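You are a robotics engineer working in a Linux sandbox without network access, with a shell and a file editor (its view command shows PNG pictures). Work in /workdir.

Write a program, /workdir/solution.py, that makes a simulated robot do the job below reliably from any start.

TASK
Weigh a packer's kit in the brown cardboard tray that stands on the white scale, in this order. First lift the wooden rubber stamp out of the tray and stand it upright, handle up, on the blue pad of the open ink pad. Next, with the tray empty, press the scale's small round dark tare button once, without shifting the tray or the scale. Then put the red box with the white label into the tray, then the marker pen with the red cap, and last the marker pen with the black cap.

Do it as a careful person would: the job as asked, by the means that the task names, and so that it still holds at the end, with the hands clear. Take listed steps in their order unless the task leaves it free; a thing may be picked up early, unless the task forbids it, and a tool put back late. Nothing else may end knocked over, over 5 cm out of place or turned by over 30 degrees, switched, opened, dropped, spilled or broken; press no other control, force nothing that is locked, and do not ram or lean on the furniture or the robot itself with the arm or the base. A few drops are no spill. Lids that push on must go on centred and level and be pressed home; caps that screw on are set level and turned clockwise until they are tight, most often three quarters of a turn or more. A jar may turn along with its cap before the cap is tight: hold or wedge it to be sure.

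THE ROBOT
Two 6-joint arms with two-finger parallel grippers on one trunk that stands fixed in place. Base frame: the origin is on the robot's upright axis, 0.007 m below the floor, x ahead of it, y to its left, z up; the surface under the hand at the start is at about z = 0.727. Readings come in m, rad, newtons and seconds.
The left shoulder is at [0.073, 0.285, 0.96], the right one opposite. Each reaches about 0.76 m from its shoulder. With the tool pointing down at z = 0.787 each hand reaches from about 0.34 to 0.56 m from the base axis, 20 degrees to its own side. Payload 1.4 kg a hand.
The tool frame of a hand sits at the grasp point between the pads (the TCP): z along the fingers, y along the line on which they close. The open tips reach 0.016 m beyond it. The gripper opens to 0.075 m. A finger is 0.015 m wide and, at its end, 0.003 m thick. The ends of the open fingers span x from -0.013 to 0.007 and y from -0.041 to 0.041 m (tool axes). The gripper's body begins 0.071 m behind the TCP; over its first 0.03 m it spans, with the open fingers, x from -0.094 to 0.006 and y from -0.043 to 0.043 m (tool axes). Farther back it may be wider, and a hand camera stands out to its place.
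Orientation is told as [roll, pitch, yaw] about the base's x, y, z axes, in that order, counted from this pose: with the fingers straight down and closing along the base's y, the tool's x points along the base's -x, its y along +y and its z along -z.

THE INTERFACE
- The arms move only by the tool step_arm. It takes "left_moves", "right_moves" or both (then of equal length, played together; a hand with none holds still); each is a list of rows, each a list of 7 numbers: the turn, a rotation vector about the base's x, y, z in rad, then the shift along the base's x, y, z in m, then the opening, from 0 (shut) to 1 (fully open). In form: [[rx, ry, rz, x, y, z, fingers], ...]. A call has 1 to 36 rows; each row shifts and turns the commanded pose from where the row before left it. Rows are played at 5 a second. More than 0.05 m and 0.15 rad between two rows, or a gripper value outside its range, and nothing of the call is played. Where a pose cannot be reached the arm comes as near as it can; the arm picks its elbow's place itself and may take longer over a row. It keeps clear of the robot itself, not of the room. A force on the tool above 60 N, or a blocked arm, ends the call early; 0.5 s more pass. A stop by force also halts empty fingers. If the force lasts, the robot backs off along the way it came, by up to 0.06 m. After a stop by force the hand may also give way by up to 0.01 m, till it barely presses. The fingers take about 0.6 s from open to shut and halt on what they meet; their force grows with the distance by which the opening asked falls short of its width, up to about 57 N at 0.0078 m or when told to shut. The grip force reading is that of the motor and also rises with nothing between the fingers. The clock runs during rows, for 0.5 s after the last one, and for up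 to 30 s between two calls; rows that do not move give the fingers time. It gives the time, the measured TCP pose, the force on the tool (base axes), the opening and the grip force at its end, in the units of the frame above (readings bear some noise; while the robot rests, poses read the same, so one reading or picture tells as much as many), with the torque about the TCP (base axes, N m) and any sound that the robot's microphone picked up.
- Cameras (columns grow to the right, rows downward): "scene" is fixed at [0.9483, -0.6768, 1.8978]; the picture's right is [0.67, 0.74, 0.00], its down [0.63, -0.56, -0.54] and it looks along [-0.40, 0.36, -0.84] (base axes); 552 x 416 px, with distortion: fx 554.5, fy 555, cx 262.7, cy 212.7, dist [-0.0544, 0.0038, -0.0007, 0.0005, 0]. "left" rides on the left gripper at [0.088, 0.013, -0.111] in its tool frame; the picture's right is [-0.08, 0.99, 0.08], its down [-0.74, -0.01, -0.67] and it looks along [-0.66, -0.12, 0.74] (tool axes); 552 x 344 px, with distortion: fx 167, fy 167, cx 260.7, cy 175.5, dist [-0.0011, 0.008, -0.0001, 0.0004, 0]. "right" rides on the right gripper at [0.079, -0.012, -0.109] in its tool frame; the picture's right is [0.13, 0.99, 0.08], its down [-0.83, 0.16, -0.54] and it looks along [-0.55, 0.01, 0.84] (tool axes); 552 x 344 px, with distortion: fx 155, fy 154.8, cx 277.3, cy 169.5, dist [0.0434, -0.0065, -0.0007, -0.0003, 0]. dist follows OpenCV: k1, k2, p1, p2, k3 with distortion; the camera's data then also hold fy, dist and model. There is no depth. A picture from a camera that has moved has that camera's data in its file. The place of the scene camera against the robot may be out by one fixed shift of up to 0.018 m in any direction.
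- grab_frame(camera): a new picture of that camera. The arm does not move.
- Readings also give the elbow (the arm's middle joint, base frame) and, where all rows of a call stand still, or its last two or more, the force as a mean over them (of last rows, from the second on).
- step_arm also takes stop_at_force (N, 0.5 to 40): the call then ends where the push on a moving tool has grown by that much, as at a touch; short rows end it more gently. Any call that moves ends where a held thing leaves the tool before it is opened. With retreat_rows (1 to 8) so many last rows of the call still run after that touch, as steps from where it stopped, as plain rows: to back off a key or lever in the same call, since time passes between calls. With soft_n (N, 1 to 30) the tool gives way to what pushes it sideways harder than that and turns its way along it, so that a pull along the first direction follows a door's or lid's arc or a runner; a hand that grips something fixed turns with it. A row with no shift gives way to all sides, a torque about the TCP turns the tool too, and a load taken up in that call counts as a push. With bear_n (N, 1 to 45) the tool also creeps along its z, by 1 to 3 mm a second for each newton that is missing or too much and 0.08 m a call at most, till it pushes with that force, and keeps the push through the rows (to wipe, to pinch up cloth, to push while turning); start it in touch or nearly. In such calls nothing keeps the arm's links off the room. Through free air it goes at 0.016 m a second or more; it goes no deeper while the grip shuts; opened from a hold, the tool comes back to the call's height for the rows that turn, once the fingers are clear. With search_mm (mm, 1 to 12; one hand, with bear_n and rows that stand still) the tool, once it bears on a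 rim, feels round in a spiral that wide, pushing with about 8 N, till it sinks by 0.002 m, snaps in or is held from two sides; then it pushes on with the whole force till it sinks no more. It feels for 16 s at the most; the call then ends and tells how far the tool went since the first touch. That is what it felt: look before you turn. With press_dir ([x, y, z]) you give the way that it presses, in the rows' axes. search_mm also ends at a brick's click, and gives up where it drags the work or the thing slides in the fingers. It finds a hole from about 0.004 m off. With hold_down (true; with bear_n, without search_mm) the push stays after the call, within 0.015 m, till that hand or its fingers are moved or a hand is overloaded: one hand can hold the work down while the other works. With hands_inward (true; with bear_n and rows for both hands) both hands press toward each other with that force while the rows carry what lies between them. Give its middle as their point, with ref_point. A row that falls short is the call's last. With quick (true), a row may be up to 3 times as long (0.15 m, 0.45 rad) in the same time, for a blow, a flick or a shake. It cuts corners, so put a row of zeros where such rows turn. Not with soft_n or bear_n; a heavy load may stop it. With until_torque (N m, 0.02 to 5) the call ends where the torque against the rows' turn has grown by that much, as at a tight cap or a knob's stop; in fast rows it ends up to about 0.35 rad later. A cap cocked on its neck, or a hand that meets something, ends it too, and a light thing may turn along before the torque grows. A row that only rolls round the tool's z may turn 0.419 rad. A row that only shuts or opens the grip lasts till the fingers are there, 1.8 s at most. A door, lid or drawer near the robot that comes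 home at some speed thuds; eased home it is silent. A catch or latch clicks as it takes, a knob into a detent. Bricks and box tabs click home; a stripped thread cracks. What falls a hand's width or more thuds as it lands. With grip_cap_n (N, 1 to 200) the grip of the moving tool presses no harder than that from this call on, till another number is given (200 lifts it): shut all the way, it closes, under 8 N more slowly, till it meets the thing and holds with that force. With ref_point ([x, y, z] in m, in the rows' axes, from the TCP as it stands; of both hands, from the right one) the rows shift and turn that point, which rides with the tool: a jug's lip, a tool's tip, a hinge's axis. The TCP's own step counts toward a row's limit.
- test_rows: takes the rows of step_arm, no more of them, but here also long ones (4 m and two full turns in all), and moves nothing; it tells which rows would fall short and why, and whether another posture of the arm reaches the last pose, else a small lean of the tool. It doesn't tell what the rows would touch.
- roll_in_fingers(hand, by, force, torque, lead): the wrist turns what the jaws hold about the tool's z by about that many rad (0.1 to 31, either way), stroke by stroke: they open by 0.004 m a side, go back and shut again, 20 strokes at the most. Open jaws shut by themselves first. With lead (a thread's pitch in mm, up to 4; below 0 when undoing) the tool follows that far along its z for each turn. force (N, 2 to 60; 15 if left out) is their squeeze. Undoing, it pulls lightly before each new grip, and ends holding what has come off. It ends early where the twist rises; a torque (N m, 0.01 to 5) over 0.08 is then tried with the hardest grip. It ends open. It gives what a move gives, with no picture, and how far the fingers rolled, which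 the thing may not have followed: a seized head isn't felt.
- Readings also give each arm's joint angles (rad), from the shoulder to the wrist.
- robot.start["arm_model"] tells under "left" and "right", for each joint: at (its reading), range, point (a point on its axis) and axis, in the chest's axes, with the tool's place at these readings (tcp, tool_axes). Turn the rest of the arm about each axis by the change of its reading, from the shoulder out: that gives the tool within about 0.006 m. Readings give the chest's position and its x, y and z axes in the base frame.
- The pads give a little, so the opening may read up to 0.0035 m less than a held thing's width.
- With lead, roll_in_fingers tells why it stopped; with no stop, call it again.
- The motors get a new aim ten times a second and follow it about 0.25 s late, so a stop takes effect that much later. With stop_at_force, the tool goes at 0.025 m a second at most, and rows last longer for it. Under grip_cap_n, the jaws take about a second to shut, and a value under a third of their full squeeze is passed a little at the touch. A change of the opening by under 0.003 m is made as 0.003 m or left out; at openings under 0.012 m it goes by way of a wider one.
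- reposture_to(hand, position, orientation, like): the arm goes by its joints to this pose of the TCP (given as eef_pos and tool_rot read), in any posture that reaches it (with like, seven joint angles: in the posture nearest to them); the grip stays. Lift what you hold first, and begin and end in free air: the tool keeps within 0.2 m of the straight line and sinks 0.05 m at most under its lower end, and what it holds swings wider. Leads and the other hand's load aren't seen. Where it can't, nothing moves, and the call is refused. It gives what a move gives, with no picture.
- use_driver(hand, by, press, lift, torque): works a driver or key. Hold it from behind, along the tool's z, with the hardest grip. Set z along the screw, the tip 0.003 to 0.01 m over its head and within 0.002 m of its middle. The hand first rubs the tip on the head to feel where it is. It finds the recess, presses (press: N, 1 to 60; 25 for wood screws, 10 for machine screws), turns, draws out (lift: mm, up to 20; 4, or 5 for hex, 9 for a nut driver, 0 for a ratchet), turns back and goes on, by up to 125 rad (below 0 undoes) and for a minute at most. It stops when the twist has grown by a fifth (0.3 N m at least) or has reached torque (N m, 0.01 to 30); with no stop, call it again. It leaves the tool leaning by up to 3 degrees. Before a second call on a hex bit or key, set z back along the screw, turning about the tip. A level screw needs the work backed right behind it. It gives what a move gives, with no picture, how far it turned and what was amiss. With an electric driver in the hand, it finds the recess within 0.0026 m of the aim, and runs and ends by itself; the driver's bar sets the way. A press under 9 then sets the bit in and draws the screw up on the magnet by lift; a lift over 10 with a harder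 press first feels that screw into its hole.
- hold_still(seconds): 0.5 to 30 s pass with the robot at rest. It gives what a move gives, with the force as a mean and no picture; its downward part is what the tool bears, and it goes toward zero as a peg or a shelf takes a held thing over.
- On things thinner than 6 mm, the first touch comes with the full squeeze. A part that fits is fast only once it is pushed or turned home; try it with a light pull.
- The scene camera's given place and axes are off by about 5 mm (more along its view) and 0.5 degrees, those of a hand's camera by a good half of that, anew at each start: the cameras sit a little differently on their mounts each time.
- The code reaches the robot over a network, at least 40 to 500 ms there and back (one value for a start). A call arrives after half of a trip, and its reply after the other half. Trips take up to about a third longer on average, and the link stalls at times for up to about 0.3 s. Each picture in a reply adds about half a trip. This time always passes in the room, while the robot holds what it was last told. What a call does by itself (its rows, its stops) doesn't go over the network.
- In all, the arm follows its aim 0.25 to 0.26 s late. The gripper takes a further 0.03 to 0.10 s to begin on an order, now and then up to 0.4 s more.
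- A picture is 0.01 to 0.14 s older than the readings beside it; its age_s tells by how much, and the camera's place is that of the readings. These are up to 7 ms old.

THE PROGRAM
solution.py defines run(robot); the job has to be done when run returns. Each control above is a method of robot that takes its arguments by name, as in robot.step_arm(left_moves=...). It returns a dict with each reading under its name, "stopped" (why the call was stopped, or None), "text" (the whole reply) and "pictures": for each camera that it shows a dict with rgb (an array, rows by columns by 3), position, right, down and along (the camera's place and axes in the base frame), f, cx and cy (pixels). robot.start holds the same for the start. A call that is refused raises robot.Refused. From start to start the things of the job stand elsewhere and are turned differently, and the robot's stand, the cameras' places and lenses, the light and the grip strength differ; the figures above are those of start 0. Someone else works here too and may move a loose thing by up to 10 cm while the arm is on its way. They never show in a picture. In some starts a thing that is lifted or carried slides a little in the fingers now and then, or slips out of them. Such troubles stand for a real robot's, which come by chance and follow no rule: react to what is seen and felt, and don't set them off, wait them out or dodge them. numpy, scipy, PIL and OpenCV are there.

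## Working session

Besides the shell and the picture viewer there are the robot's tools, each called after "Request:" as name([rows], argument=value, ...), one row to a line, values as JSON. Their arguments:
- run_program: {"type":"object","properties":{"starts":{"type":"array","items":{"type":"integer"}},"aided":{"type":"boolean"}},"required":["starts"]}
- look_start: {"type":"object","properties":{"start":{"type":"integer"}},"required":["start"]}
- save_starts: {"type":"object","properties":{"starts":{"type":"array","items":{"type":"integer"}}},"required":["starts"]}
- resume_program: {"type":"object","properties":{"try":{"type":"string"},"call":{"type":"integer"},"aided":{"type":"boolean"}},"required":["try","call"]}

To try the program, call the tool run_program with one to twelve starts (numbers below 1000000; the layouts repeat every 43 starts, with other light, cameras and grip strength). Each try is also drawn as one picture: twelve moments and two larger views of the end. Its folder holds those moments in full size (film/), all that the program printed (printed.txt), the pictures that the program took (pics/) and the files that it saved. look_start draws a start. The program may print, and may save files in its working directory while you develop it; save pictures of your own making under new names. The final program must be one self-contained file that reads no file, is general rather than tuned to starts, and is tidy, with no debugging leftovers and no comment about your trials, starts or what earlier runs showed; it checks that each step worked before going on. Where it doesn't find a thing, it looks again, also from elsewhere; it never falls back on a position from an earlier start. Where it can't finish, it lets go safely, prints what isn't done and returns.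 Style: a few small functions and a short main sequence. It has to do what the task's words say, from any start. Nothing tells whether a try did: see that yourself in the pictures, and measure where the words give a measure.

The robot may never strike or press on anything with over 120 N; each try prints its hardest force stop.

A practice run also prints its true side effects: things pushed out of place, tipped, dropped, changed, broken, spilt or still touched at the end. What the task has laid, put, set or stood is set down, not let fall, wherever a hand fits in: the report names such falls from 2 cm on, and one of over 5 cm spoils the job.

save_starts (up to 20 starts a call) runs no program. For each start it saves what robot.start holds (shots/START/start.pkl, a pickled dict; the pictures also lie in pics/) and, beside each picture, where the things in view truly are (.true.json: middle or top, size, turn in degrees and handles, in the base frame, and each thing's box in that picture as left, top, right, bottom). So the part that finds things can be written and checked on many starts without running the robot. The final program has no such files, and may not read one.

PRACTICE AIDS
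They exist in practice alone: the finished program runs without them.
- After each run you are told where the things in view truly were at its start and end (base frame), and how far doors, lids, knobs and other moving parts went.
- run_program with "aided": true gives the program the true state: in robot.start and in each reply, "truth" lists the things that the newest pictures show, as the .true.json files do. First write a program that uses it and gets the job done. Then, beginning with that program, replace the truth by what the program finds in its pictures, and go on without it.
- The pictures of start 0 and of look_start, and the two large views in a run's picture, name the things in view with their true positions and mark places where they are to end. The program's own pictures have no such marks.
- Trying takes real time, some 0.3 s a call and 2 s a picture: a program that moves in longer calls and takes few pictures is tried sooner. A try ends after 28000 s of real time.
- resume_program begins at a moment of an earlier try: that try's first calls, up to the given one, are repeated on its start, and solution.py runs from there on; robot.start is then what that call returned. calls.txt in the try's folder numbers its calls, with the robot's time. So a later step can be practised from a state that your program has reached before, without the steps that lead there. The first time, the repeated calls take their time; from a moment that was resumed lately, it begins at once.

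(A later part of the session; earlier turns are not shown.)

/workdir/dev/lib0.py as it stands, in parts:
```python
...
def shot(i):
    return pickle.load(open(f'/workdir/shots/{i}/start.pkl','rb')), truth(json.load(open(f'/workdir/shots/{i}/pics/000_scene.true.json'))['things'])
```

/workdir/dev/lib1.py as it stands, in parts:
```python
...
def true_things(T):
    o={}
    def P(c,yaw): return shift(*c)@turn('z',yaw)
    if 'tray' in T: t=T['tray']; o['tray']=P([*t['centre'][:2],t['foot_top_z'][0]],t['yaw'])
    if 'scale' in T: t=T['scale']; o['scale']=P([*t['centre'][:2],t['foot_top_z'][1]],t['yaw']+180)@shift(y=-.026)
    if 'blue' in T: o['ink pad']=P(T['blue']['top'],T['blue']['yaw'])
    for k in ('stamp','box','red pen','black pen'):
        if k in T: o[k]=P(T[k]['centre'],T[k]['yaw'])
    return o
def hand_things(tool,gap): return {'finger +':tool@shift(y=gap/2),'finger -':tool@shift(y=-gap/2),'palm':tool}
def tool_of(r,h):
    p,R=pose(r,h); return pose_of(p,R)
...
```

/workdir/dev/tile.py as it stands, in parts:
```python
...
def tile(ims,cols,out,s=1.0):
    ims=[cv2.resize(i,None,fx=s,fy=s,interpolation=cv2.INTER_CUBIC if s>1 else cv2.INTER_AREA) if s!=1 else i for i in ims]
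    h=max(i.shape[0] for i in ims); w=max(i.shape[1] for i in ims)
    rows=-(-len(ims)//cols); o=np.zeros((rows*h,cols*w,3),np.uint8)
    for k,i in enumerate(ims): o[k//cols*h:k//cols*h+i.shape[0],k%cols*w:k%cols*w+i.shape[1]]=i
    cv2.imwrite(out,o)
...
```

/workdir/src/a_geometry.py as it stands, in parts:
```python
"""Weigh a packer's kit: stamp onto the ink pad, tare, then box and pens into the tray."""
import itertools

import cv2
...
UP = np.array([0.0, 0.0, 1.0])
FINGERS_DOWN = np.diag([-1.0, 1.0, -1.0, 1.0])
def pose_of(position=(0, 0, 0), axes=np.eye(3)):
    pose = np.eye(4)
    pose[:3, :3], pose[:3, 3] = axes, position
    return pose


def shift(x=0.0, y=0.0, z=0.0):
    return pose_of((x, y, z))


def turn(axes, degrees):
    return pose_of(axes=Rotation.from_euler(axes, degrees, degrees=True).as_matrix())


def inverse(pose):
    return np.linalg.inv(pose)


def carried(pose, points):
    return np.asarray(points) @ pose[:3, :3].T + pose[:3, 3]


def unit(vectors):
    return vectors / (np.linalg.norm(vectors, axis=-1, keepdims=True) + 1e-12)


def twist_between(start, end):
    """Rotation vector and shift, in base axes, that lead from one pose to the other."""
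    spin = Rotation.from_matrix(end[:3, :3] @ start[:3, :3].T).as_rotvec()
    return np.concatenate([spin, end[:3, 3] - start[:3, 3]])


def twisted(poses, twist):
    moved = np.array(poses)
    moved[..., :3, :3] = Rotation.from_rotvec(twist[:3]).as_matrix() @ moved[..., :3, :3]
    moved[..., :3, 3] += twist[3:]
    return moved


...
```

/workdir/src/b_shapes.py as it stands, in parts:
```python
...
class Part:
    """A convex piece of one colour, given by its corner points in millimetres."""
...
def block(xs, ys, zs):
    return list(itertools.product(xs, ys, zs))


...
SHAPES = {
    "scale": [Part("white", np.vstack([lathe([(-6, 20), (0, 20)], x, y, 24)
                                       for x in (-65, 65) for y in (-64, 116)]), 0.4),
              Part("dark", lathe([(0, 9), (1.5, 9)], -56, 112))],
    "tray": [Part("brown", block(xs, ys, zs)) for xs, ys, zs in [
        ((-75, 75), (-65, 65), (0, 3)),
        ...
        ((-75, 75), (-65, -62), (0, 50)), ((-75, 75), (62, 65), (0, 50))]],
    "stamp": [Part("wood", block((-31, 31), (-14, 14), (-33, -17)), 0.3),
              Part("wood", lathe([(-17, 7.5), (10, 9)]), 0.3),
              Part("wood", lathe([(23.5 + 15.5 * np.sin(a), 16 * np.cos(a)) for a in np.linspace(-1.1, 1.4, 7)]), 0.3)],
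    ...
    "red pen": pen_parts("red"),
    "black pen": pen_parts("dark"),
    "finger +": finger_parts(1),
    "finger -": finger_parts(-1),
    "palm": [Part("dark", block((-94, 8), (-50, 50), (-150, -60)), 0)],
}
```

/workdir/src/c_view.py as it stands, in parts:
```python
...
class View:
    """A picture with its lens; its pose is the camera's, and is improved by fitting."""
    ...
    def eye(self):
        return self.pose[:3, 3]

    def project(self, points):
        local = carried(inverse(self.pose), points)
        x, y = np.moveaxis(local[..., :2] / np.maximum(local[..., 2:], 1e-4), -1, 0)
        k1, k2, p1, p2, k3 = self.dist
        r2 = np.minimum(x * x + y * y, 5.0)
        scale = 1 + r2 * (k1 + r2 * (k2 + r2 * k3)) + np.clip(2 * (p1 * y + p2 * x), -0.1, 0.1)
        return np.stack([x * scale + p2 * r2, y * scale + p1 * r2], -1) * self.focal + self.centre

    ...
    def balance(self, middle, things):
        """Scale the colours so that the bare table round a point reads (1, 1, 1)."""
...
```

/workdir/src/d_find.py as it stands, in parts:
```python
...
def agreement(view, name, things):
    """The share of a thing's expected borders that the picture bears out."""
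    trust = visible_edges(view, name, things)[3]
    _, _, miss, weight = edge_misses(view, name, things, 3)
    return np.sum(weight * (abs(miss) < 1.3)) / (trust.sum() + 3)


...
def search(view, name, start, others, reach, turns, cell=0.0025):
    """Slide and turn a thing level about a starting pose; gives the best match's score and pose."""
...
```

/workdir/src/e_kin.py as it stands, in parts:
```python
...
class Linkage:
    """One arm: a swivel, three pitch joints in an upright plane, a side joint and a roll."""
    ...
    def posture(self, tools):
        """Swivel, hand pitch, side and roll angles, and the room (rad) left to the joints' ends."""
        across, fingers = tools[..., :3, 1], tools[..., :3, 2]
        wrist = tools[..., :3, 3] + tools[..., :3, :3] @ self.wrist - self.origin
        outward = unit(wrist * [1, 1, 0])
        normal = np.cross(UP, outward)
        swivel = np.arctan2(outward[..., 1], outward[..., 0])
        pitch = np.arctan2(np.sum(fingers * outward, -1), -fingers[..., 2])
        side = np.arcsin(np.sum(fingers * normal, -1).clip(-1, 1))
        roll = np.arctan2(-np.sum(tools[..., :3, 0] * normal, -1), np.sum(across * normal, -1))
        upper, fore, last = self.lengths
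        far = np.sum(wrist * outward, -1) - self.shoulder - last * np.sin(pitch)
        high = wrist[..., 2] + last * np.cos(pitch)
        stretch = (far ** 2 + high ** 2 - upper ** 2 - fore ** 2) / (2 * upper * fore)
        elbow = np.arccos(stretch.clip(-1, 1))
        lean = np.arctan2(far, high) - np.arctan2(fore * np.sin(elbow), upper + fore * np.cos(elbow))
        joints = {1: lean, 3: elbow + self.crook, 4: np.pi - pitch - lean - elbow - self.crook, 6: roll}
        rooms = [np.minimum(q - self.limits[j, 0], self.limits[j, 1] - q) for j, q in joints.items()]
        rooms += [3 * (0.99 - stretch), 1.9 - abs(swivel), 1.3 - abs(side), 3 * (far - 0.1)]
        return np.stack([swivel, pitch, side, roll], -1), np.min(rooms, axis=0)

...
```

```bash
cd /workdir && sed -i 's/3 \* (0.99 - stretch)/1.5 * (0.995 - stretch)/' src/e_kin.py && python - <<'E'
p='/workdir/src/b_shapes.py'; s=open(p).read()
s=s.replace('''    "palm": [Part("dark", block((-94, 8), (-50, 50), (-150, -60)), 0)],
''','''    "palm": [Part("dark", block((-94, 8), (-50, 50), (-150, -60)), 0)],
    "trunk": [Part("dark", block((-100, 165), (-440, 440), (-400, -75)), 0)],
    "table": [Part("table", block((-2000, 2000), (-2000, 2000), (-500, 0)), 0)],
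''')
s=s.replace('''    "stamp": [Part("wood", block((-31, 31), (-14, 14), (-33, -17)), 0.3),
''','''    "stamp": [Part("dark", block((-30, 30), (-13, 13), (-39, -33)), 0),
              Part("wood", block((-31, 31), (-14, 14), (-33, -17)), 0.3),
''')
open(p,'w').write(s)
p='/workdir/src/a_geometry.py'; s=open(p).read()
s=s.replace('import itertools\n','from functools import lru_cache\nfrom itertools import product\n')
open(p,'w').write(s)
p='/workdir/src/b_shapes.py'; s=open(p).read()
s=s.replace('itertools.product','product')
open(p,'w').write(s)
E
cat > src/f_hand.py <<'E'


# ---------------------------------------------------------------- moving a hand

FULL_GAP = 0.075


class Trouble(Exception):
    """A step did not go as it should."""


class Hand:
    """One hand. Its true pose is the motors' reading plus an error that its camera measures."""

    def __init__(self, robot, side):
        self.robot, self.side = robot, side
        self.arm = Linkage(robot.start["arm_model"][side], robot.start["chest position"])
        self.error, self.opening = np.zeros(6), 1.0
        self.load = {}  # what it holds, with its pose in tool axes
        self.read(robot.start)
        self.mount = self.given_mount = inverse(self.motors) @ View(robot.start["pictures"][side]).pose

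    def read(self, reply):
        position, angles, self.gap, self.force = (
            reply[f"{self.side}_{key}"] for key in ("eef_pos", "tool_rot", "finger_gap", "force"))
        self.motors = shift(*position) @ turn("xyz", np.degrees(angles)) @ FINGERS_DOWN

    @property
    def pose(self):
        return twisted(self.motors, self.error)

    def posture(self, tools):
        return self.arm.posture(twisted(tools, -self.error))
E
cat > src/h_plan.py <<'E'


# ---------------------------------------------------------------- choosing grips, places and ways

HOVER = 0.06


@lru_cache
def skin(name):
    """Points spread over a thing's edges and faces."""
    facets = np.vstack([part.facets for part in SHAPES[name]])
    points = np.linspace(facets, np.roll(facets, 1, 1), 30).reshape(-1, 3)
    return points[np.unique((points / 0.006).round(), axis=0, return_index=True)[1]]


def hand_skin(gap):
    """Points on the fingers, the gripper's body and the hand camera, in tool axes."""
    points = block(range(-125, 15, 15), range(-66, 67, 22), (-56,))
    points += [(x, y, z) for x, z in ((60, -112), (80, -100), (102, -90), (120, -114)) for y in range(-40, 41, 20)]
    for behind in np.r_[-16:30:3, 30:63:8]:
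        back, thick = (np.interp(behind, (-16, 13, 50, 62), sizes) for sizes in ((-7, -28, -60, -95), (3.5, 8, 23, 27)))
        points += block(np.linspace(back, 8, 4), (500 * gap + thick, -500 * gap - thick), (-behind,))
    return np.array(points) / 1000


def clearance(points, things):
    """The least distance from the points to the things, up to 5 cm; below zero where they overlap."""
    least = 0.05
    for name, pose in things.items():
        local = carried(inverse(pose), points)
        for part in SHAPES[name]:
            near = local[np.maximum(part.points.min(0) - local, local - part.points.max(0)).max(1) < least]
            least = (near @ part.planes[:, :3].T + part.planes[:, 3]).max(1).min(initial=least)
    return least


def grips(name):
    """The ways to hold a thing, each as (cost, tool pose in the thing's axes)."""
    if name == "stamp":
        return [(abs(pitch) / 30, shift(z=0.0235) @ turn("ZY", (yaw, pitch)) @ FINGERS_DOWN @ shift(0.004, 0, 0.004))
                for yaw, pitch in product(range(0, 360, 15), range(-70, 71, 10))]
    if name == "box":
        return [(abs(pitch) / 15, turn("YZ", (face, yaw)) @ shift(z=height - 0.013) @ on_tips(pitch))
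                for face, height in ((0, 0.0175), (180, 0.0175), (90, 0.03), (-90, 0.03))
                for yaw, pitch in product((90, -90), range(-20, 31, 10))]
    return [(abs(pitch) / 20 + abs(side) / 8 + abs(along) / 0.02 + (0.007 - depth) / 0.002,
             shift(x=along) @ turn("ZX", (yaw, side)) @ shift(z=-depth) @ on_tips(pitch))
            for along, yaw, side, depth, pitch in product((0, -0.02, 0.02, -0.045, 0.045), (0, 180), (0, -12, 12),
                                                          (0.007, 0.003), range(-20, 41, 10))]


def on_tips(pitch):
    """The hand pitched toward its camera side, with the lowest corner of its tips at height zero."""
    return turn("y", -pitch) @ FINGERS_DOWN @ shift(-0.007 * np.sign(pitch), 0, -0.016)


def strain(hand, tools):
    """How awkward each tool pose is; infinite where it, or the way up from it, is out of reach."""
    angles, room = hand.posture(np.stack([tools, shift(z=HOVER) @ tools]))
    room = room.min(0)
    return np.where(room > 0.03, 0.3 / (abs(room) + 0.05), np.inf) + angles[0] ** 2 @ (0.5, 0.5, 1, 0.1)


def options(hand, costs, tools, points, obstacles):
    """The tool poses that are in reach and leave the points clear, as (cost, index), cheapest first."""
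    costs = np.add(costs, strain(hand, tools))
    for index in np.argsort(costs)[:np.isfinite(costs).sum()]:
        if clearance(carried(tools[index], points), obstacles) > 0.0009:
            yield costs[index], index


OPEN_GAP = {"stamp": 0.06, "box": FULL_GAP, "red pen": 0.036, "black pen": 0.036}
RELEASE_GAP = {"stamp": 0.05, "box": FULL_GAP, "red pen": 0.023, "black pen": 0.023}


def plan(bench, name, places):
    """The hand and grip that best serve to pick a thing up and set it on one of the places."""
    grip_costs, holds = (np.array(column) for column in zip(*grips(name)))
    place_costs, poses = (np.array(column) for column in zip(*places))
    least, best = np.inf, None
    for hand in bench.hands:
        obstacles, releasing = bench.obstacles(hand, name), hand_skin(RELEASE_GAP[name])
        for cost, index in options(hand, grip_costs, bench.things[name] @ holds, hand_skin(OPEN_GAP[name]), obstacles):
            if cost > least:
                break
            more, place = next(options(hand, place_costs, poses @ holds[index], releasing, obstacles), (np.inf, 0))
            if cost + more < least:
                least, best = cost + more, (hand, holds[index], poses[place], cost, more)
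    return best


def places_on_pad(bench, name):
    return [(abs(askew) / 15, bench.things["ink pad"] @ shift(z=0.039) @ turn("z", yaw + askew))
            for yaw, askew in product((0, 180), range(-20, 21, 5))]


def places_by_wall(bench, name):
    return [(0, bench.things["tray"] @ shift(0, side * 0.0145, 0.0215) @ turn("z", yaw))
            for side, yaw in product((1, -1), (90, -90))]


def places_beside_box(bench, name):
    """A pen lengthwise in the lane between the box and the tray's wall, the lower the better."""
    tray = bench.things["tray"]
    box = carried(inverse(tray) @ bench.things["box"], skin("box"))[:, 1]
    lane = (box.max() + 0.0615 if box.mean() < 0 else box.min() - 0.0615) / 2
    others = {other: pose for other, pose in bench.things.items() if other != name}
    places = [((height / 12) ** 2 + abs(aside) / 5 + abs(tilt) / 6, tray @ shift(0, lane + aside / 1000, (13 + height) / 1000) @ turn("y", tilt))
              for height, aside, tilt in product(range(6, 40, 3), (0, -3, 3), (0, -8, 8, -16, 16))]
    return [(cost + abs(roll) / 10, pose @ turn("ZX", (yaw, roll))) for cost, pose in places
            if clearance(carried(pose, skin(name)), others) > 0 for yaw, roll in product((0, 180), (0, -12, 12, -24, 24))]
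E
cat > dev/p1.py <<'E'
from lib1 import *
import time,types
class B:
    def obstacles(s,hand,name): return {**{n:p for n,p in s.things.items() if n!=name},'table':shift(z=s.table),'trunk':shift(z=.96)}
for i in range(int(sys.argv[1]),int(sys.argv[2])):
    s,T=shot(i); b=B(); b.things=true_things(T); b.table=T['box']['foot_top_z'][0]; R=types.SimpleNamespace(start=s)
    b.things['tray']=b.things['scale'].copy()
    for n in ('red pen','black pen'): b.things[n][2,3]=b.table+.009
    b.hands=[Hand(R,h) for h in ('left','right')]; t0=time.time()
    def d(n,pl):
        r=plan(b,n,pl)
        if r is None: return f'{n[:3]} NONE'.ljust(40)+'|'
        h,g,p,c1,c2=r; a1,r1=h.posture(b.things[n]@g); a2,r2=h.posture(p@g); q=inverse(b.things['tray'])@p
        o='%s %s %.1f+%.1f %s>%s'%(n[:3],h.side[0],c1,c2,np.degrees(a1[1:]).round().astype(int).tolist(),np.degrees(a2[1:]).round().astype(int).tolist())
        if 'pen' in n: o+=' h%.0f t%.0f x%.0f'%(q[2,3]*1000-13,np.degrees(q[2,0]),g[0,3]*1000)
        b.things[n]=p if 'pen' not in n else b.things['tray']@shift(0,q[1,3],.013)
        return o.replace(', ',',')+'|'
    print(i,d('stamp',places_on_pad(b,'stamp'))); keep=dict(b.things)
    for k in (0,2):
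        b.things=dict(keep)
        print('   ',d('box',places_by_wall(b,'box')[k:k+2]),d('red pen',places_beside_box(b,'red pen')),d('black pen',places_beside_box(b,'black pen')),'%.0fs'%(time.time()-t0))
E
cd dev; export OMP_NUM_THREADS=1 OPENBLAS_NUM_THREADS=1; (python p1.py 0 22 > /tmp/a.txt &  python p1.py 22 43 > /tmp/b.txt; wait); cat /tmp/a.txt /tmp/b.txt | cut -c1-200 | awk 'NR<=18 || (NR>30 && NR<=48) || (NR>84&&NR<=111)'; grep -c NONE /tmp/a.txt /tmp/b.txt
```

```text
0 sta r 1.3+1.0 [9,18,63]>[19,-5,-14]|
    box r 0.7+0.6 [0,0,76]>[0,0,70]| red r 5.0+2.2 [12,3,105]>[11,-4,71] h12 t0 x0| bla NONE                                | 1s
    box r 0.7+0.6 [0,0,76]>[0,0,71]| red r 5.0+2.4 [12,3,105]>[0,0,68] h9 t0 x0| bla NONE                                | 1s
1 sta l 0.8+0.5 [0,0,30]>[0,0,2]|
    box r 0.5+1.2 [0,0,10]>[0,0,27]| red r 1.5+2.3 [19,6,17]>[16,12,35] h15 t0 x-1| bla l 0.7+4.0 [0,0,72]>[0,0,-55] h21 t0 x0| 1s
    box r 0.5+1.3 [0,0,10]>[0,0,30]| red r 1.4+2.5 [10,3,16]>[9,4,25] h15 t0 x-4| bla l 0.7+4.0 [0,0,72]>[0,0,-48] h21 t0 x0| 1s
2 sta l 0.9+0.6 [0,0,39]>[0,0,0]|
    box r 0.5+1.0 [0,0,-18]>[0,0,48]| red r 7.1+2.6 [21,25,70]>[26,20,58] h12 t0 x2| bla l 0.4+4.0 [0,0,42]>[0,0,-34] h21 t0 x0| 1s
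    box r 0.5+1.0 [0,0,-18]>[0,0,50]| red r 6.5+3.4 [14,6,-106]>[-16,1,47] h12 t0 x-4| bla l 0.4+4.0 [0,0,42]>[0,0,-25] h21 t0 x0| 1s
3 sta l 0.9+0.6 [0,0,-26]>[0,0,13]|
    box r 0.5+1.2 [0,0,27]>[0,0,46]| red r 1.8+2.6 [17,-11,-34]>[12,16,54] h15 t0 x-1| bla l 0.5+4.0 [0,0,-21]>[0,0,-43] h21 t0 x0| 1s
    box r 0.5+1.8 [0,0,27]>[0,0,49]| red r 1.8+2.4 [17,-11,-34]>[13,15,48] h15 t0 x-1| bla l 0.5+3.9 [0,0,-21]>[0,0,-35] h21 t0 x0| 1s
4 sta r 1.3+1.2 [13,-15,-47]>[14,14,44]|
    box r 0.5+0.8 [0,0,-34]>[0,0,-86]| red r 2.5+3.6 [25,17,32]>[-2,30,94] h18 t0 x-2| bla l 6.1+4.0 [33,-24,-32]>[36,-20,-25] h21 t0 x50| 1s
    box r 0.5+0.8 [0,0,-34]>[0,0,-86]| red r 2.5+3.5 [25,17,32]>[-3,30,95] h18 t0 x-2| bla l 6.1+4.0 [33,-24,-32]>[38,-14,-18] h21 t0 x50| 1s
5 sta l 1.0+0.4 [10,1,6]>[10,1,6]|
    box r 0.6+1.2 [0,0,-70]>[0,0,38]| red r 2.3+3.1 [23,-20,-39]>[20,23,46] h18 t0 x-2| bla l 1.2+3.9 [10,-2,-12]>[6,-8,-55] h21 t0 x-4| 1s
    box r 1.4+1.0 [3,-10,-74]>[7,7,42]| red r 3.1+2.4 [15,-13,-41]>[15,13,40] h15 t0 x-19| bla l 1.2+3.8 [10,-2,-12]>[7,-7,-48] h21 t0 x-4| 1s
10 sta l 1.3+0.4 [20,3,9]>[18,-8,-23]|
    box NONE                                | red r 3.5+11.1 [29,-10,-17]>[44,19,34] h27 t-16 x-18| bla NONE                                | 2s
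    box NONE                                | red r 3.5+11.1 [29,-10,-17]>[44,19,34] h27 t-16 x-18| bla NONE                                | 3s
11 sta r 1.3+1.5 [14,14,45]>[20,-1,-3]|
    box NONE                                | red r 1.1+0.8 [10,-3,-15]>[6,8,56] h6 t0 x-4| bla r 2.7+3.9 [23,-19,-37]>[13,27,63] h21 t0 x-2| 1s
    box NONE                                | red r 1.1+0.8 [10,-3,-15]>[6,8,56] h6 t0 x-4| bla r 2.7+3.9 [23,-19,-37]>[13,27,63] h21 t0 x-2| 1s
12 sta r 2.0+1.1 [40,2,3]>[40,3,4]|
    box r 2.2+1.2 [1,20,87]>[14,15,47]| red r 2.1+4.2 [30,0,0]>[28,17,52] h15 t-0 x2| bla l 4.1+9.3 [40,1,1]>[33,-34,-76] h24 t0 x-25| 1s
    box r 3.2+1.1 [-2,30,93]>[19,24,49]| red r 2.1+3.0 [30,0,0]>[21,22,45] h18 t0 x2| bla l 4.1+8.2 [40,1,1]>[23,-36,-73] h27 t-0 x-25| 1s
13 sta r 0.9+1.0 [9,-4,-26]>[10,3,16]|
    box r 0.5+0.7 [0,0,22]>[0,0,57]| red r 6.5+2.4 [27,-13,-24]>[8,29,75] h15 t0 x47| bla NONE                                | 0s
    box r 0.5+0.8 [0,0,22]>[0,0,59]| red r 6.1+2.5 [32,-1,-24]>[1,32,65] h12 t0 x2| bla NONE                                | 1s
14 sta l 0.6+1.5 [0,0,-19]>[0,0,-44]|
    box l 0.7+0.6 [0,0,-31]>[0,0,-74]| red l 2.4+2.5 [17,-11,-31]>[2,-20,-83] h15 t0 x1| bla NONE                                | 1s
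    box l 0.7+0.7 [0,0,-31]>[0,0,-75]| red l 2.4+2.4 [17,-11,-31]>[3,-20,-82] h15 t0 x1| bla NONE                                | 1s
15 sta l 1.5+0.6 [16,12,37]>[13,-15,-48]|
    box NONE                                | red r 1.7+1.5 [10,17,60]>[19,5,13] h6 t0 x1| bla NONE                                | 0s
    box NONE                                | red r 1.7+1.5 [10,17,60]>[19,5,13] h6 t0 x1| bla NONE                                | 1s
28 sta l 2.0+0.6 [30,-2,-3]>[28,11,19]|
    box r 1.2+2.0 [-6,8,-52]>[3,10,-107]| red r 9.5+6.2 [37,-20,-43]>[20,37,78] h18 t0 x50| bla l 9.2+5.9 [39,14,35]>[22,-34,-54] h21 t0 x50| 0s
    box NONE                                | red r 9.5+3.6 [37,-20,-43]>[9,39,77] h12 t-0 x50| bla l 9.2+6.6 [39,14,35]>[14,-40,-51] h27 t0 x50| 1s
29 sta l 1.9+0.6 [2,10,-101]>[-10,3,-16]|
    box r 1.5+1.0 [4,-9,-69]>[8,6,40]| red r 6.1+3.6 [26,-19,-56]>[20,23,46] h15 t-0 x2| bla l 6.1+4.1 [23,-23,-66]>[22,-24,-67] h21 t0 x2| 1s
    box r 1.5+1.7 [4,-9,-69]>[7,7,42]| red r 6.1+2.5 [26,-19,-56]>[14,29,39] h12 t0 x2| bla l 6.1+4.5 [19,-13,-64]>[20,-12,-61] h21 t0 x-1| 1s
30 sta l 1.9+0.9 [30,4,7]>[8,-29,-74]|
    box NONE                                | red NONE                                | bla NONE                                | 0s
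    box NONE                                | red NONE                                | bla NONE                                | 1s
31 sta l 1.6+0.7 [20,0,1]>[20,-1,-2]|
    box r 0.4+0.8 [0,0,-37]>[0,0,49]| red r 2.1+3.0 [30,3,5]>[14,27,60] h18 t0 x2| bla l 4.0+4.1 [21,-22,-43]>[19,-24,-49] h21 t0 x-22| 1s
    box r 0.4+0.8 [0,0,-37]>[0,0,52]| red r 2.1+3.2 [30,3,5]>[17,25,54] h18 t0 x2| bla l 4.0+4.0 [21,-22,-43]>[22,-21,-43] h21 t0 x-22| 1s
32 sta l 0.8+0.5 [0,0,12]>[0,0,13]|
    box r 2.0+1.7 [13,-16,-50]>[11,17,56]| red r 9.6+2.8 [29,31,61]>[28,32,63] h12 t0 x-25| bla l 2.5+3.8 [28,10,18]>[18,-24,-51] h21 t0 x-2| 0s
    box l 3.1+0.7 [28,10,18]>[19,-23,-49]| red r 9.7+4.1 [28,32,64]>[15,29,61] h9 t-8 x-50| bla l 2.5+3.9 [28,10,18]>[21,-22,-43] h21 t0 x-2| 1s
33 sta l 2.2+0.8 [39,9,11]>[39,-11,-13]|
    box r 2.2+0.9 [3,20,81]>[20,4,12]| red r 1.9+2.6 [5,-19,-74]>[19,6,18] h15 t0 x1| bla l 7.0+7.2 [36,-19,-25]>[2,41,105] h21 t0 x-50| 1s
    box r 2.2+1.0 [3,20,81]>[19,5,15]| red r 1.9+2.4 [5,-19,-74]>[20,3,9] h15 t0 x1| bla l 7.0+5.4 [36,-19,-25]>[-10,39,106] h21 t0 x-50| 2s
34 sta l 2.4+0.6 [30,1,2]>[29,7,13]|
    box r 0.5+0.7 [0,0,32]>[0,0,59]| red NONE                                | bla NONE                                | 0s
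    box r 0.5+0.8 [0,0,32]>[0,0,61]| red NONE                                | bla NONE                                | 1s
35 sta l 2.3+1.1 [40,-2,-2]>[31,-27,-37]|
    box r 2.9+1.2 [10,28,69]>[17,25,54]| red NONE                                | bla NONE                                | 0s
    box r 2.9+3.4 [10,28,69]>[16,25,56]| red NONE                                | bla NONE                                | 1s
36 sta r 1.1+1.1 [20,2,5]>[20,-1,-4]|
    box r 0.6+0.6 [0,0,-27]>[0,0,74]| red r 6.4+2.0 [20,13,63]>[14,18,83] h9 t0 x1| bla NONE                                | 1s
    box r 0.6+0.7 [0,0,-27]>[0,0,75]| red r 6.3+2.4 [11,-5,-113]>[0,0,73] h9 t-0 x0| bla NONE                                | 1s
/tmp/a.txt:18
/tmp/b.txt:11
```

```bash
cd /workdir && python - <<'E'
p='/workdir/src/h_plan.py'; s=open(p).read()
a=s.index('    return [(abs(pitch) / 20 + abs(side) / 8'); b=s.index('def on_tips')
s=s[:a]+'''    depths = {side: min((8 - 11 * abs(np.sin(np.radians(side)))) / np.cos(np.radians(side)), 7) / 1000
              for side in (0, 12, -12, 24, -24, 34, -34, 42, -42)}  # the table stops the lower finger
    return [(abs(pitch) / 20 + (side / 14) ** 2 + abs(along) / 0.02,
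             shift(x=along) @ turn("ZX", (yaw, side)) @ shift(z=-depths[side]) @ on_tips(pitch))
            for along, yaw, side, pitch in product((0, -0.02, 0.02, -0.045, 0.045), (0, 180), depths, range(-20, 41, 10))]


'''+s[b:]
s=s.replace('''for yaw, pitch in product((90, -90), range(-20, 31, 10))]''','''for yaw, pitch in product((90, -90), range(-25, 36, 5))]''')
s=s.replace('''    return [(0, bench.things["tray"] @ shift(0, side * 0.0145, 0.0215) @ turn("z", yaw))
            for side, yaw in product((1, -1), (90, -90))]''','''    return [(abs(tilt) / 3 + (15 - aside) / 3, bench.things["tray"] @ shift(0, side * aside / 1000, 0.0215 + abs(tilt) * 0.0006) @ turn("XZ", (tilt, yaw)))
            for side, yaw, aside, tilt in product((1, -1), (90, -90), (15, 12, 9), (0, -5, 5, -10, 10))]''')
s=s.replace('hand_skin(OPEN_GAP[name]), obstacles','hand_skin(RELEASE_GAP[name]), obstacles')
open(p,'w').write(s)
p='/workdir/dev/p1.py'; s=open(p).read()
s=s.replace("shift(z=s.table)","shift(z=s.table-.004)").replace("for k in (0,2)","for k in (0,)").replace("[k:k+2]","").replace("print(i,d('stamp',places_on_pad(b,'stamp')));","o=d('stamp',places_on_pad(b,'stamp'));").replace("print('   ',","print(i,o[:13],")
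s=s.replace("o+=' h%.0f t%.0f x%.0f'%(q[2,3]*1000-13,np.degrees(q[2,0]),g[0,3]*1000)","o+=' h%.0f t%.0f x%.0f s%.0f'%(q[2,3]*1000-13,np.degrees(q[2,0]),g[0,3]*1000,np.degrees(np.arcsin(abs(g[2,1]))))\n        if n=='box': o+=' y%.0f t%.0f p%.0f'%(q[1,3]*1000,np.degrees(q[2,0]),-np.degrees(np.arcsin(g[2,0])))")
s=s.replace("o='%s %s %.1f+%.1f %s>%s'%(n[:3],h.side[0],c1,c2,np.degrees(a1[1:]).round().astype(int).tolist(),np.degrees(a2[1:]).round().astype(int).tolist())","o='%s %s %.1f+%.1f r%.2f %.2f'%(n[:3],h.side[0],c1,c2,r1,r2)")
open(p,'w').write(s)
E
cd dev; export OMP_NUM_THREADS=1 OPENBLAS_NUM_THREADS=1; (python p1.py 0 22 > /tmp/a.txt &  python p1.py 22 43 > /tmp/b.txt; wait); cat /tmp/a.txt /tmp/b.txt | cut -c1-200
```

```text
0 sta r 1.3+1.0 box r 0.7+0.6 r0.64 0.73 y15 t0 p-0| red r 2.2+2.2 r0.24 0.75 h12 t0 x0 s12| bla r 7.5+5.8 r0.24 0.38 h24 t0 x0 s34| 2s
1 sta l 0.8+0.5 box r 0.5+1.2 r0.73 0.53 y15 t0 p-0| red r 1.5+2.3 r0.84 0.95 h15 t0 x-1 s0| bla l 0.7+4.0 r0.70 0.64 h21 t0 x0 s0| 2s
2 sta l 0.9+0.6 box r 0.5+1.0 r0.61 0.72 y15 t0 p-0| red r 4.3+2.6 r0.18 0.73 h12 t0 x2 s12| bla l 0.4+4.0 r0.87 0.60 h21 t0 x0 s0| 1s
3 sta l 0.9+0.6 box r 0.5+1.2 r0.70 0.52 y15 t0 p-0| red r 1.8+2.6 r0.47 0.60 h15 t0 x-1 s0| bla l 0.5+4.0 r0.68 0.58 h21 t0 x0 s0| 1s
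4 sta r 1.3+1.2 box r 0.5+0.8 r0.80 0.56 y15 t0 p-0| red r 2.9+2.6 r0.28 0.49 h12 t0 x1 s12| bla l 5.1+4.0 r0.27 0.90 h21 t0 x25 s12| 1s
5 sta l 1.0+0.4 box r 0.6+1.2 r0.58 0.45 y15 t0 p-0| red r 2.3+3.1 r0.52 0.90 h18 t0 x-2 s0| bla l 1.2+3.9 r0.46 0.68 h21 t0 x-4 s0| 1s
6 sta l 2.0+0.8 box r 0.6+0.8 r0.80 0.73 y15 t0 p-0| red r 4.4+3.0 r0.24 0.91 h9 t0 x-0 s24| bla l 5.0+5.5 r0.17 0.54 h21 t0 x5 s12| 2s
7 sta l 1.0+0.5 box r 0.5+1.1 r0.84 0.55 y15 t0 p-0| red r 1.0+2.5 r0.64 0.58 h15 t0 x-4 s0| bla l 1.5+3.9 r0.62 0.85 h21 t0 x0 s12| 1s
8 sta l 1.0+0.5 box r 1.4+1.3 r0.88 0.43 y15 t0 p15| red r 2.6+2.6 r0.53 0.58 h12 t0 x1 s12| bla l 2.9+4.2 r0.48 0.64 h21 t0 x-5 s0| 2s
9 sta r 1.8+1.0 box r 0.6+0.6 r0.58 0.78 y15 t0 p-0| red r 2.8+2.6 r0.24 0.42 h12 t0 x4 s12| bla r 3.1+3.7 r0.21 0.84 h21 t0 x-4 s12| 1s
10 sta l 1.3+0.4 box r 3.2+2.0 r0.51 0.26 y15 t0 p35| red r 3.6+3.6 r0.81 0.35 h15 t0 x5 s12| bla l 6.5+5.2 r0.14 0.29 h21 t0 x-1 s24| 2s
11 sta r 1.3+1.5 box r 1.9+2.1 r0.58 0.50 y12 t0 p-20| red r 1.9+2.9 r0.39 0.73 h18 t0 x20 s0| bla r 2.7+4.8 r0.43 0.77 h24 t0 x-2 s0| 4s
12 sta r 2.0+1.1 box r 2.2+1.2 r0.54 0.42 y15 t0 p20| red r 2.9+2.4 r0.61 0.66 h12 t0 x2 s12| bla l 4.1+8.3 r0.35 0.24 h21 t0 x-25 s0| 1s
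13 sta r 0.9+1.0 box r 0.5+0.7 r0.60 0.72 y15 t0 p-0| red r 3.4+4.3 r0.30 0.81 h18 t-0 x2 s12| bla l 8.4+5.8 r0.31 0.59 h24 t0 x1 s34| 1s
14 sta l 0.6+1.5 box l 0.7+0.6 r0.52 0.75 y15 t0 p-0| red l 2.4+2.5 r0.26 0.61 h15 t0 x1 s0| bla l 5.2+4.4 r0.16 0.63 h21 t0 x0 s24| 1s
15 sta l 1.5+0.6 box l 3.0+2.3 r0.37 0.55 y12 t0 p-20| red r 1.7+4.6 r0.64 0.32 h21 t0 x1 s0| bla NONE                                | 3s
16 sta l 1.6+0.6 box r 2.0+2.5 r0.52 0.41 y12 t0 p-20| red r 1.6+3.8 r0.63 0.87 h21 t0 x1 s0| bla l 2.5+4.3 r0.24 0.44 h21 t0 x1 s0| 3s
17 sta l 1.9+0.7 box r 0.4+0.8 r0.73 0.82 y15 t0 p-0| red r 1.7+2.3 r0.40 0.84 h12 t0 x0 s12| bla r 2.0+3.8 r0.34 0.83 h21 t0 x-0 s12| 1s
18 sta r 1.3+1.2 box r 0.5+0.7 r0.50 0.81 y15 t0 p-0| red r 2.8+3.1 r0.29 0.80 h18 t0 x-2 s0| bla l 2.8+4.2 r0.61 0.76 h21 t0 x-5 s0| 1s
19 sta l 1.1+0.4 box r 1.8+1.2 r0.60 0.43 y15 t0 p15| red r 3.1+4.1 r0.41 0.77 h21 t0 x5 s0| bla l 8.1+6.5 r0.18 0.57 h21 t0 x44 s24| 1s
20 sta l 1.1+0.5 box r 0.5+1.3 r0.62 0.41 y15 t0 p-0| red r 1.6+2.4 r0.62 0.74 h15 t0 x-1 s0| bla l 1.1+4.1 r0.80 0.54 h21 t0 x-4 s0| 1s
21 sta r 1.7+0.9 box r 0.6+0.8 r0.47 0.66 y15 t0 p-0| red r 1.2+2.3 r0.45 0.67 h15 t0 x-4 s0| bla l 2.9+4.3 r0.88 0.48 h21 t0 x2 s12| 1s
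22 sta r 1.6+1.1 box r 2.0+1.1 r0.68 0.48 y15 t0 p20| red r 3.5+3.1 r0.58 0.80 h15 t0 x5 s12| bla l 7.4+4.7 r0.13 0.82 h21 t0 x5 s24| 1s
23 sta r 1.2+0.9 box r 0.5+0.9 r0.56 0.69 y15 t0 p-0| red r 2.2+2.3 r0.36 0.80 h12 t0 x-4 s12| bla l 2.7+4.1 r0.86 0.67 h21 t0 x-5 s0| 1s
24 sta l 1.2+0.5 box r 1.4+1.0 r0.48 0.54 y15 t0 p10| red r 1.7+2.6 r0.57 0.51 h15 t0 x1 s0| bla l 3.8+4.2 r0.38 0.70 h21 t0 x-5 s12| 1s
25 sta l 1.0+0.4 box r 2.5+1.7 r0.55 0.33 y15 t0 p25| red r 2.8+2.9 r0.84 0.43 h12 t0 x-2 s12| bla l 3.3+3.8 r0.40 0.87 h21 t0 x-2 s12| 5s
26 sta l 0.7+0.5 box l 1.6+0.7 r0.32 0.78 y15 t0 p-0| red r 3.1+2.9 r0.75 0.45 h12 t0 x2 s12| bla l 1.9+3.9 r0.94 0.80 h21 t0 x-2 s0| 3s
27 sta r 2.2+1.3 box r 0.6+0.7 r0.73 0.76 y15 t0 p-0| red r 2.9+3.0 r0.21 0.70 h12 t-0 x-4 s12| bla r 3.8+4.4 r0.58 0.76 h21 t0 x0 s24| 1s
28 sta l 2.0+0.6 box r 1.2+2.0 r0.80 0.20 y15 t0 p-10| red r 6.8+6.7 r0.19 0.29 h9 t8 x50 s12| bla l 6.4+5.9 r0.25 0.33 h21 t0 x50 s12| 1s
29 sta l 1.9+0.6 box r 1.5+1.0 r0.38 0.51 y15 t0 p10| red r 3.4+4.3 r0.39 0.76 h18 t-0 x2 s12| bla l 3.4+4.1 r0.44 0.71 h21 t0 x2 s12| 1s
30 sta l 1.9+0.9 box r 3.0+2.9 r0.63 0.19 y15 t0 p35| red r 9.4+4.0 r0.11 0.65 h12 t8 x50 s24| bla l 6.2+4.5 r0.20 0.78 h21 t0 x-2 s24| 1s
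31 sta l 1.6+0.7 box r 0.4+0.8 r0.83 0.73 y15 t0 p-0| red r 2.1+3.0 r0.60 0.84 h18 t0 x2 s0| bla l 3.2+4.0 r0.51 0.91 h21 t0 x-2 s12| 1s
32 sta l 0.8+0.5 box r 2.0+1.7 r0.88 0.34 y15 t0 p20| red r 5.8+4.0 r0.28 0.52 h12 t0 x-2 s24| bla l 2.5+3.8 r0.35 0.84 h21 t0 x-2 s0| 2s
33 sta l 2.2+0.8 box r 2.2+0.9 r0.64 0.60 y15 t0 p20| red r 1.9+2.6 r0.54 0.45 h15 t0 x1 s0| bla l 7.3+6.2 r0.33 0.15 h21 t0 x-25 s24| 1s
34 sta l 2.4+0.6 box r 0.5+0.7 r0.62 0.74 y15 t0 p-0| red r 6.0+3.6 r0.23 0.78 h12 t0 x2 s24| bla r 9.5+5.4 r0.12 0.64 h21 t0 x-50 s24| 2s
35 sta l 2.3+1.1 box r 2.5+1.6 r0.57 0.32 y15 t0 p25| red r 13.9+4.9 r0.05 0.90 h12 t-8 x-50 s34| bla l 6.7+6.4 r0.10 0.13 h21 t0 x20 s24| 2s
36 sta r 1.1+1.1 box r 0.6+0.6 r0.53 0.77 y15 t0 p-0| red r 3.4+2.4 r0.12 0.50 h12 t0 x4 s12| bla l 9.6+5.8 r0.11 0.61 h24 t0 x-50 s24| 1s
37 sta l 1.0+0.6 box r 0.5+1.0 r0.74 0.63 y15 t0 p-0| red r 1.7+2.3 r0.62 0.92 h15 t0 x1 s0| bla l 1.2+4.0 r0.49 0.66 h21 t0 x-4 s0| 1s
38 sta l 0.7+0.5 box l 3.5+0.7 r0.31 0.82 y-15 t0 p25| red r 2.7+5.0 r0.43 0.45 h21 t0 x-1 s12| bla l 2.7+3.7 r0.40 0.79 h18 t0 x1 s12| 5s
39 sta l 1.3+0.5 box r 2.4+1.3 r0.52 0.44 y15 t0 p25| red r 2.9+2.8 r0.77 0.49 h12 t0 x2 s12| bla l 4.3+4.0 r0.27 0.70 h21 t0 x25 s0| 1s
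40 sta l 2.1+1.0 box r 0.5+0.8 r0.53 0.72 y15 t0 p-0| red r 2.2+3.2 r0.53 0.72 h18 t0 x2 s0| bla l 3.7+6.7 r0.33 0.49 h21 t0 x2 s12| 1s
41 sta r 0.5+0.9 box r 0.7+0.7 r0.55 0.65 y15 t0 p-0| red r 2.2+2.4 r0.40 0.58 h12 t0 x-4 s12| bla r 3.9+3.9 r0.18 0.74 h21 t0 x1 s12| 1s
42 sta r 0.8+0.8 box r 0.8+0.6 r0.45 0.75 y15 t0 p-0| red r 1.3+1.7 r0.27 0.76 h12 t0 x0 s0| bla r 3.1+4.1 r0.52 0.63 h21 t0 x-5 s0| 1s
```

```bash
cd /workdir && cat >> src/f_hand.py <<'E'

    def parts(self):
        """All that rides with the hand, in base axes."""
        local = {"finger +": shift(y=self.gap / 2), "finger -": shift(y=-self.gap / 2), "palm": np.eye(4), **self.load}
        return {name: self.pose @ pose for name, pose in local.items()}

    def play(self, twists, **options):
        """Play small steps and come to rest; gives what the microphone heard."""
        rows = [[*map(float, twist), self.opening] for twist in [*twists, np.zeros(6)]]
        for first in range(0, len(rows), 36):
            reply = self.robot.step_arm(**{f"{self.side}_moves": rows[first:first + 36]}, **options)
            self.read(reply)
            if reply["stopped"]:
                raise Trouble(reply["stopped"])
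            if any("out of reach" in key for key in reply):
                break
        return str(reply.get("heard", ""))

    def follow(self, poses):
        self.play([twist_between(a, b) for a, b in zip([self.pose, *poses], poses)])

    def step(self, twist):
        count = int(max(np.linalg.norm(twist[:3]) / 0.07, np.linalg.norm(twist[3:]) / 0.01)) + 1
        return self.play([np.divide(twist, count)] * count)

    def creep(self, goal, tolerance=0.0013):
        """Close in on a pose, making up for the soft joints; going down, end at a touch."""
        for _ in range(9):
            miss = twist_between(self.pose, goal)
            if np.linalg.norm(miss * (0.07, 0.07, 0.07, 1, 1, 1)) < tolerance:
                break
            if miss[5] < 0 and self.force[2] > TOUCH:
                break
            miss[5] = max(miss[5], min(0.6 * miss[5], -0.005))
            self.step(miss)

    def set_fingers(self, gap, sink=0.0, **options):
        self.opening = min(gap / FULL_GAP, 1.0)
        self.play([(0, 0, 0, 0, 0, -sink / 4)] * 4, **options)
E
sed -i 's/^FULL_GAP = 0.075$/FULL_GAP = 0.075\nTOUCH = 7.0  # newtons upward that the joints'"'"' friction does not explain/' src/f_hand.py
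cat > src/g_bench.py <<'E'


# ---------------------------------------------------------------- keeping track of the things

# How far a fit may move things: degrees about x, y, z and millimetres along them.
CAMERA = (3, 3, 4, 12, 12, 12)
LENS = (0.17, 0.17, 0.17, 2.5, 2.5, 2.5)
STILL = (0.01, 0.01, 2, 3, 3, 0.01)
SLID = (0.01, 0.01, 10, 20, 20, 0.01)
LOOSE = (10, 10, 10, 20, 20, 15)
GRIPPED = (3, 15, 3, 10, 1.5, 10)

# The poses in which a thing can rest on a level surface, the usual one first.
RESTS = {"tray": [shift(z=0.018)], "scale": [shift(z=0.018)], "ink pad": [shift(z=0.014)],
         "box": [shift(z=0.0175), shift(z=0.0175) @ turn("y", 180),
                 shift(z=0.035) @ turn("y", 90), shift(z=0.035) @ turn("y", -90)],
         "red pen": [shift(z=0.009)], "black pen": [shift(z=0.009)],
         "stamp": [shift(z=0.039), shift(z=0.015) @ turn("x", 88)]}
TRAY_FLOOR = 0.004


def level_frame(pose):
    return shift(*pose[:3, 3])


def without(things, name):
    return {other: pose for other, pose in things.items() if other != name}


def locate(view, name, start, others, reach):
    rough = search(view, name, start, others, reach, range(0, 360, 15), 0.004)[1]
    return search(view, name, rough, others, 0.02, range(0, 360, 10))[1]


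class Bench:
    """The robot's hands and what it believes about the things in front of it."""

    def __init__(self, robot):
        self.robot = robot
        self.hands = [Hand(robot, side) for side in ("left", "right")]
        self.table = 0.72  # only fixes the scale of the first picture; the hands measure their height over it
        self.things, self.handled = {}, set()

    def obstacles(self, hand, name=None):
        return {**without(self.things, name), "table": shift(z=self.table - 0.004),
                "trunk": shift(*(self.robot.start["chest position"] + hand.error[3:]))}

    def view(self, hand=None):
        camera = hand.side if hand else "scene"
        view = View(self.robot.grab_frame(camera=camera)["pictures"][camera])
        if hand:
            hand.motors = view.pose @ inverse(hand.given_mount)
            view.pose = hand.pose @ hand.mount
        middle = view.eye + view.pose[:3, 2] * (self.table - view.eye[2]) / min(view.pose[2, 2], -0.7)
        if self.things:
            middle[:2] = np.mean([pose[:2, 3] for pose in self.things.values()], 0)
        view.balance(np.array([*middle[:2], self.table]), {**self.things, **(hand.parts() if hand else {})})
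        return view, middle

    def survey(self):
        """Find all things afresh with the scene camera; gives the names of those in doubt."""
        self.things = things = {}
        view, middle = self.view()
        for name in ("tray", "ink pad", "box", "red pen", "black pen"):
            things[name] = locate(view, name, shift(0.45, middle[1], self.table) @ RESTS[name][0], things, 0.6)
            things = fit(view, things, [([name], level_frame(things[name]), SLID)], (4, 3, 2))[0]
        tray = things["tray"]
        things = max((fit(view, {**things, "scale": tray @ turn("z", yaw)}, [(["scale"], tray, SLID)], (4, 3, 2))[0]
                      for yaw in (0, 180)), key=lambda guess: agreement(view, "scale", guess))
        along_view = pose_of(tray[:3, 3], Rotation.align_vectors([unit(tray[:3, 3] - view.eye)], [UP])[0].as_matrix())
        groups = [([name], level_frame(pose), SLID) for name, pose in things.items()]
        things, motions = fit(view, things, groups + [(list(things), along_view, (0.01,) * 5 + (50,))], (3, 2, 2))
        self.table += motions[-1][2, 3]
        self.things = {**things, "stamp": things["tray"] @ shift(z=TRAY_FLOOR) @ RESTS["stamp"][0]}
        return [name for name in things if agreement(view, name, self.things) < 0.5]

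    def match(self, view, hand, name, guess, offset):
        """Fit the camera, and each thing a little, to a picture, beginning from a guess."""
        things = {other: offset @ pose for other, pose in {**self.things, name: guess}.items()}
        leaning = name in self.handled and clearance(carried(guess, skin(name)), without(self.things, name)) < 0.005
        groups = [([other], level_frame(pose), STILL if other != name else LOOSE if leaning and hand else SLID)
                  for other, pose in things.items()]
        groups += [([held], hand.pose, GRIPPED) for held in hand.load] if hand else []
        groups += [(list(things), level_frame(hand.pose if hand else things["tray"]), CAMERA if hand else (0.5, 0.5, 4, 12, 12, 12))]
        moved, motions = fit(view, {**things, **(hand.parts() if hand else {})}, groups,
                             (16, 10, 6, 4, 3, 2, 2) if hand else (8, 5, 3, 2, 2))
        return {other: agreement(view, other, moved) for other in moved}, moved, motions[-1] @ offset

    def look(self, hand, name, reach=0.13):
        """Update the things from a new picture (no hand: the scene's); True if it shows the named one."""
        view, was = self.view(hand)[0], self.things[name]
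        others = {**without(self.things, name), **(hand.parts() if hand else {})}
        starts = [was]
        if name in self.handled:
            starts = [shift(*was[:2, 3], level) @ rest for rest in RESTS[name]
                      for level in (self.table, self.things["tray"][2, 3] + TRAY_FLOOR)]
        results = [self.match(view, hand, name, was, np.eye(4))]
        if results[0][0][name] < 0.85:
            found = [locate(view, name, start, others, reach) for start in starts]
            results += [self.match(view, hand, name, pose, np.eye(4)) for pose in found]
            results += [self.match(view, hand, name, was, shift(*(found[0] - was)[:2, 3]))]
        scores, moved, motion = max(results, key=lambda result: sum(result[0].values()) + 2 * result[0][name])
        self.things.update({other: inverse(motion) @ moved[other] for other in self.things if scores[other] > SEEN})
        if hand:
            hand.load.update({held: inverse(hand.pose) @ moved[held] for held in hand.load if scores[held] > SEEN})
            camera = inverse(motion) @ view.pose if max(scores[other] for other in self.things) > SEEN else view.pose
            if hand.gap > 0.073:
                lens = fit(view, moved, [(list(hand.parts()), view.pose, LENS)], (8, 5, 3, 2, 2))[1][0]
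                hand.mount = inverse(lens @ hand.pose) @ view.pose
            hand.error = twist_between(hand.motors, camera @ inverse(hand.mount))
        return scores[name] > SEEN

    def see(self, hand, name):
        if not self.look(hand, name):
            raise Trouble(f"the {hand.side} hand's camera does not show the {name}")
E
sed -i 's/^TRAY_FLOOR = 0.004$/TRAY_FLOOR = 0.004\nSEEN = 0.5  # share of a thing'"'"'s borders that must show for it to count as seen/' src/g_bench.py
cat > dev/e3.py <<'E'
from lib1 import *
ims=[]
for i in range(0,24):
    s,T=shot(i); TH=true_things(T)
    h='right' if TH['tray'][1,3]<-.1 else 'left'
    v=View(s['pictures'][h]); tool=tool_of(s,h); th={**TH,**hand_things(tool,.075)}; v.balance(TH['tray'][:3,3]-.018*UP+[.1,0,0],th)
    m,mo=fit(v,th,[(list(TH),level_frame(tool),CAMERA)],(24,16,10,6,4,3,2,2))
    u=v.project(m['stamp'][:3,3]).astype(int); im=s['pictures'][h]['rgb']
    a=np.pad(im,((40,40),(40,40),(0,0)))[u[1]:u[1]+80,u[0]:u[0]+80,::-1]
    if a.shape[:2]==(80,80): ims.append(a)
tile(ims[:18],6,'/workdir/view/t.png',3)
E
cd dev; python e3.py
```

```text
(no output)
```

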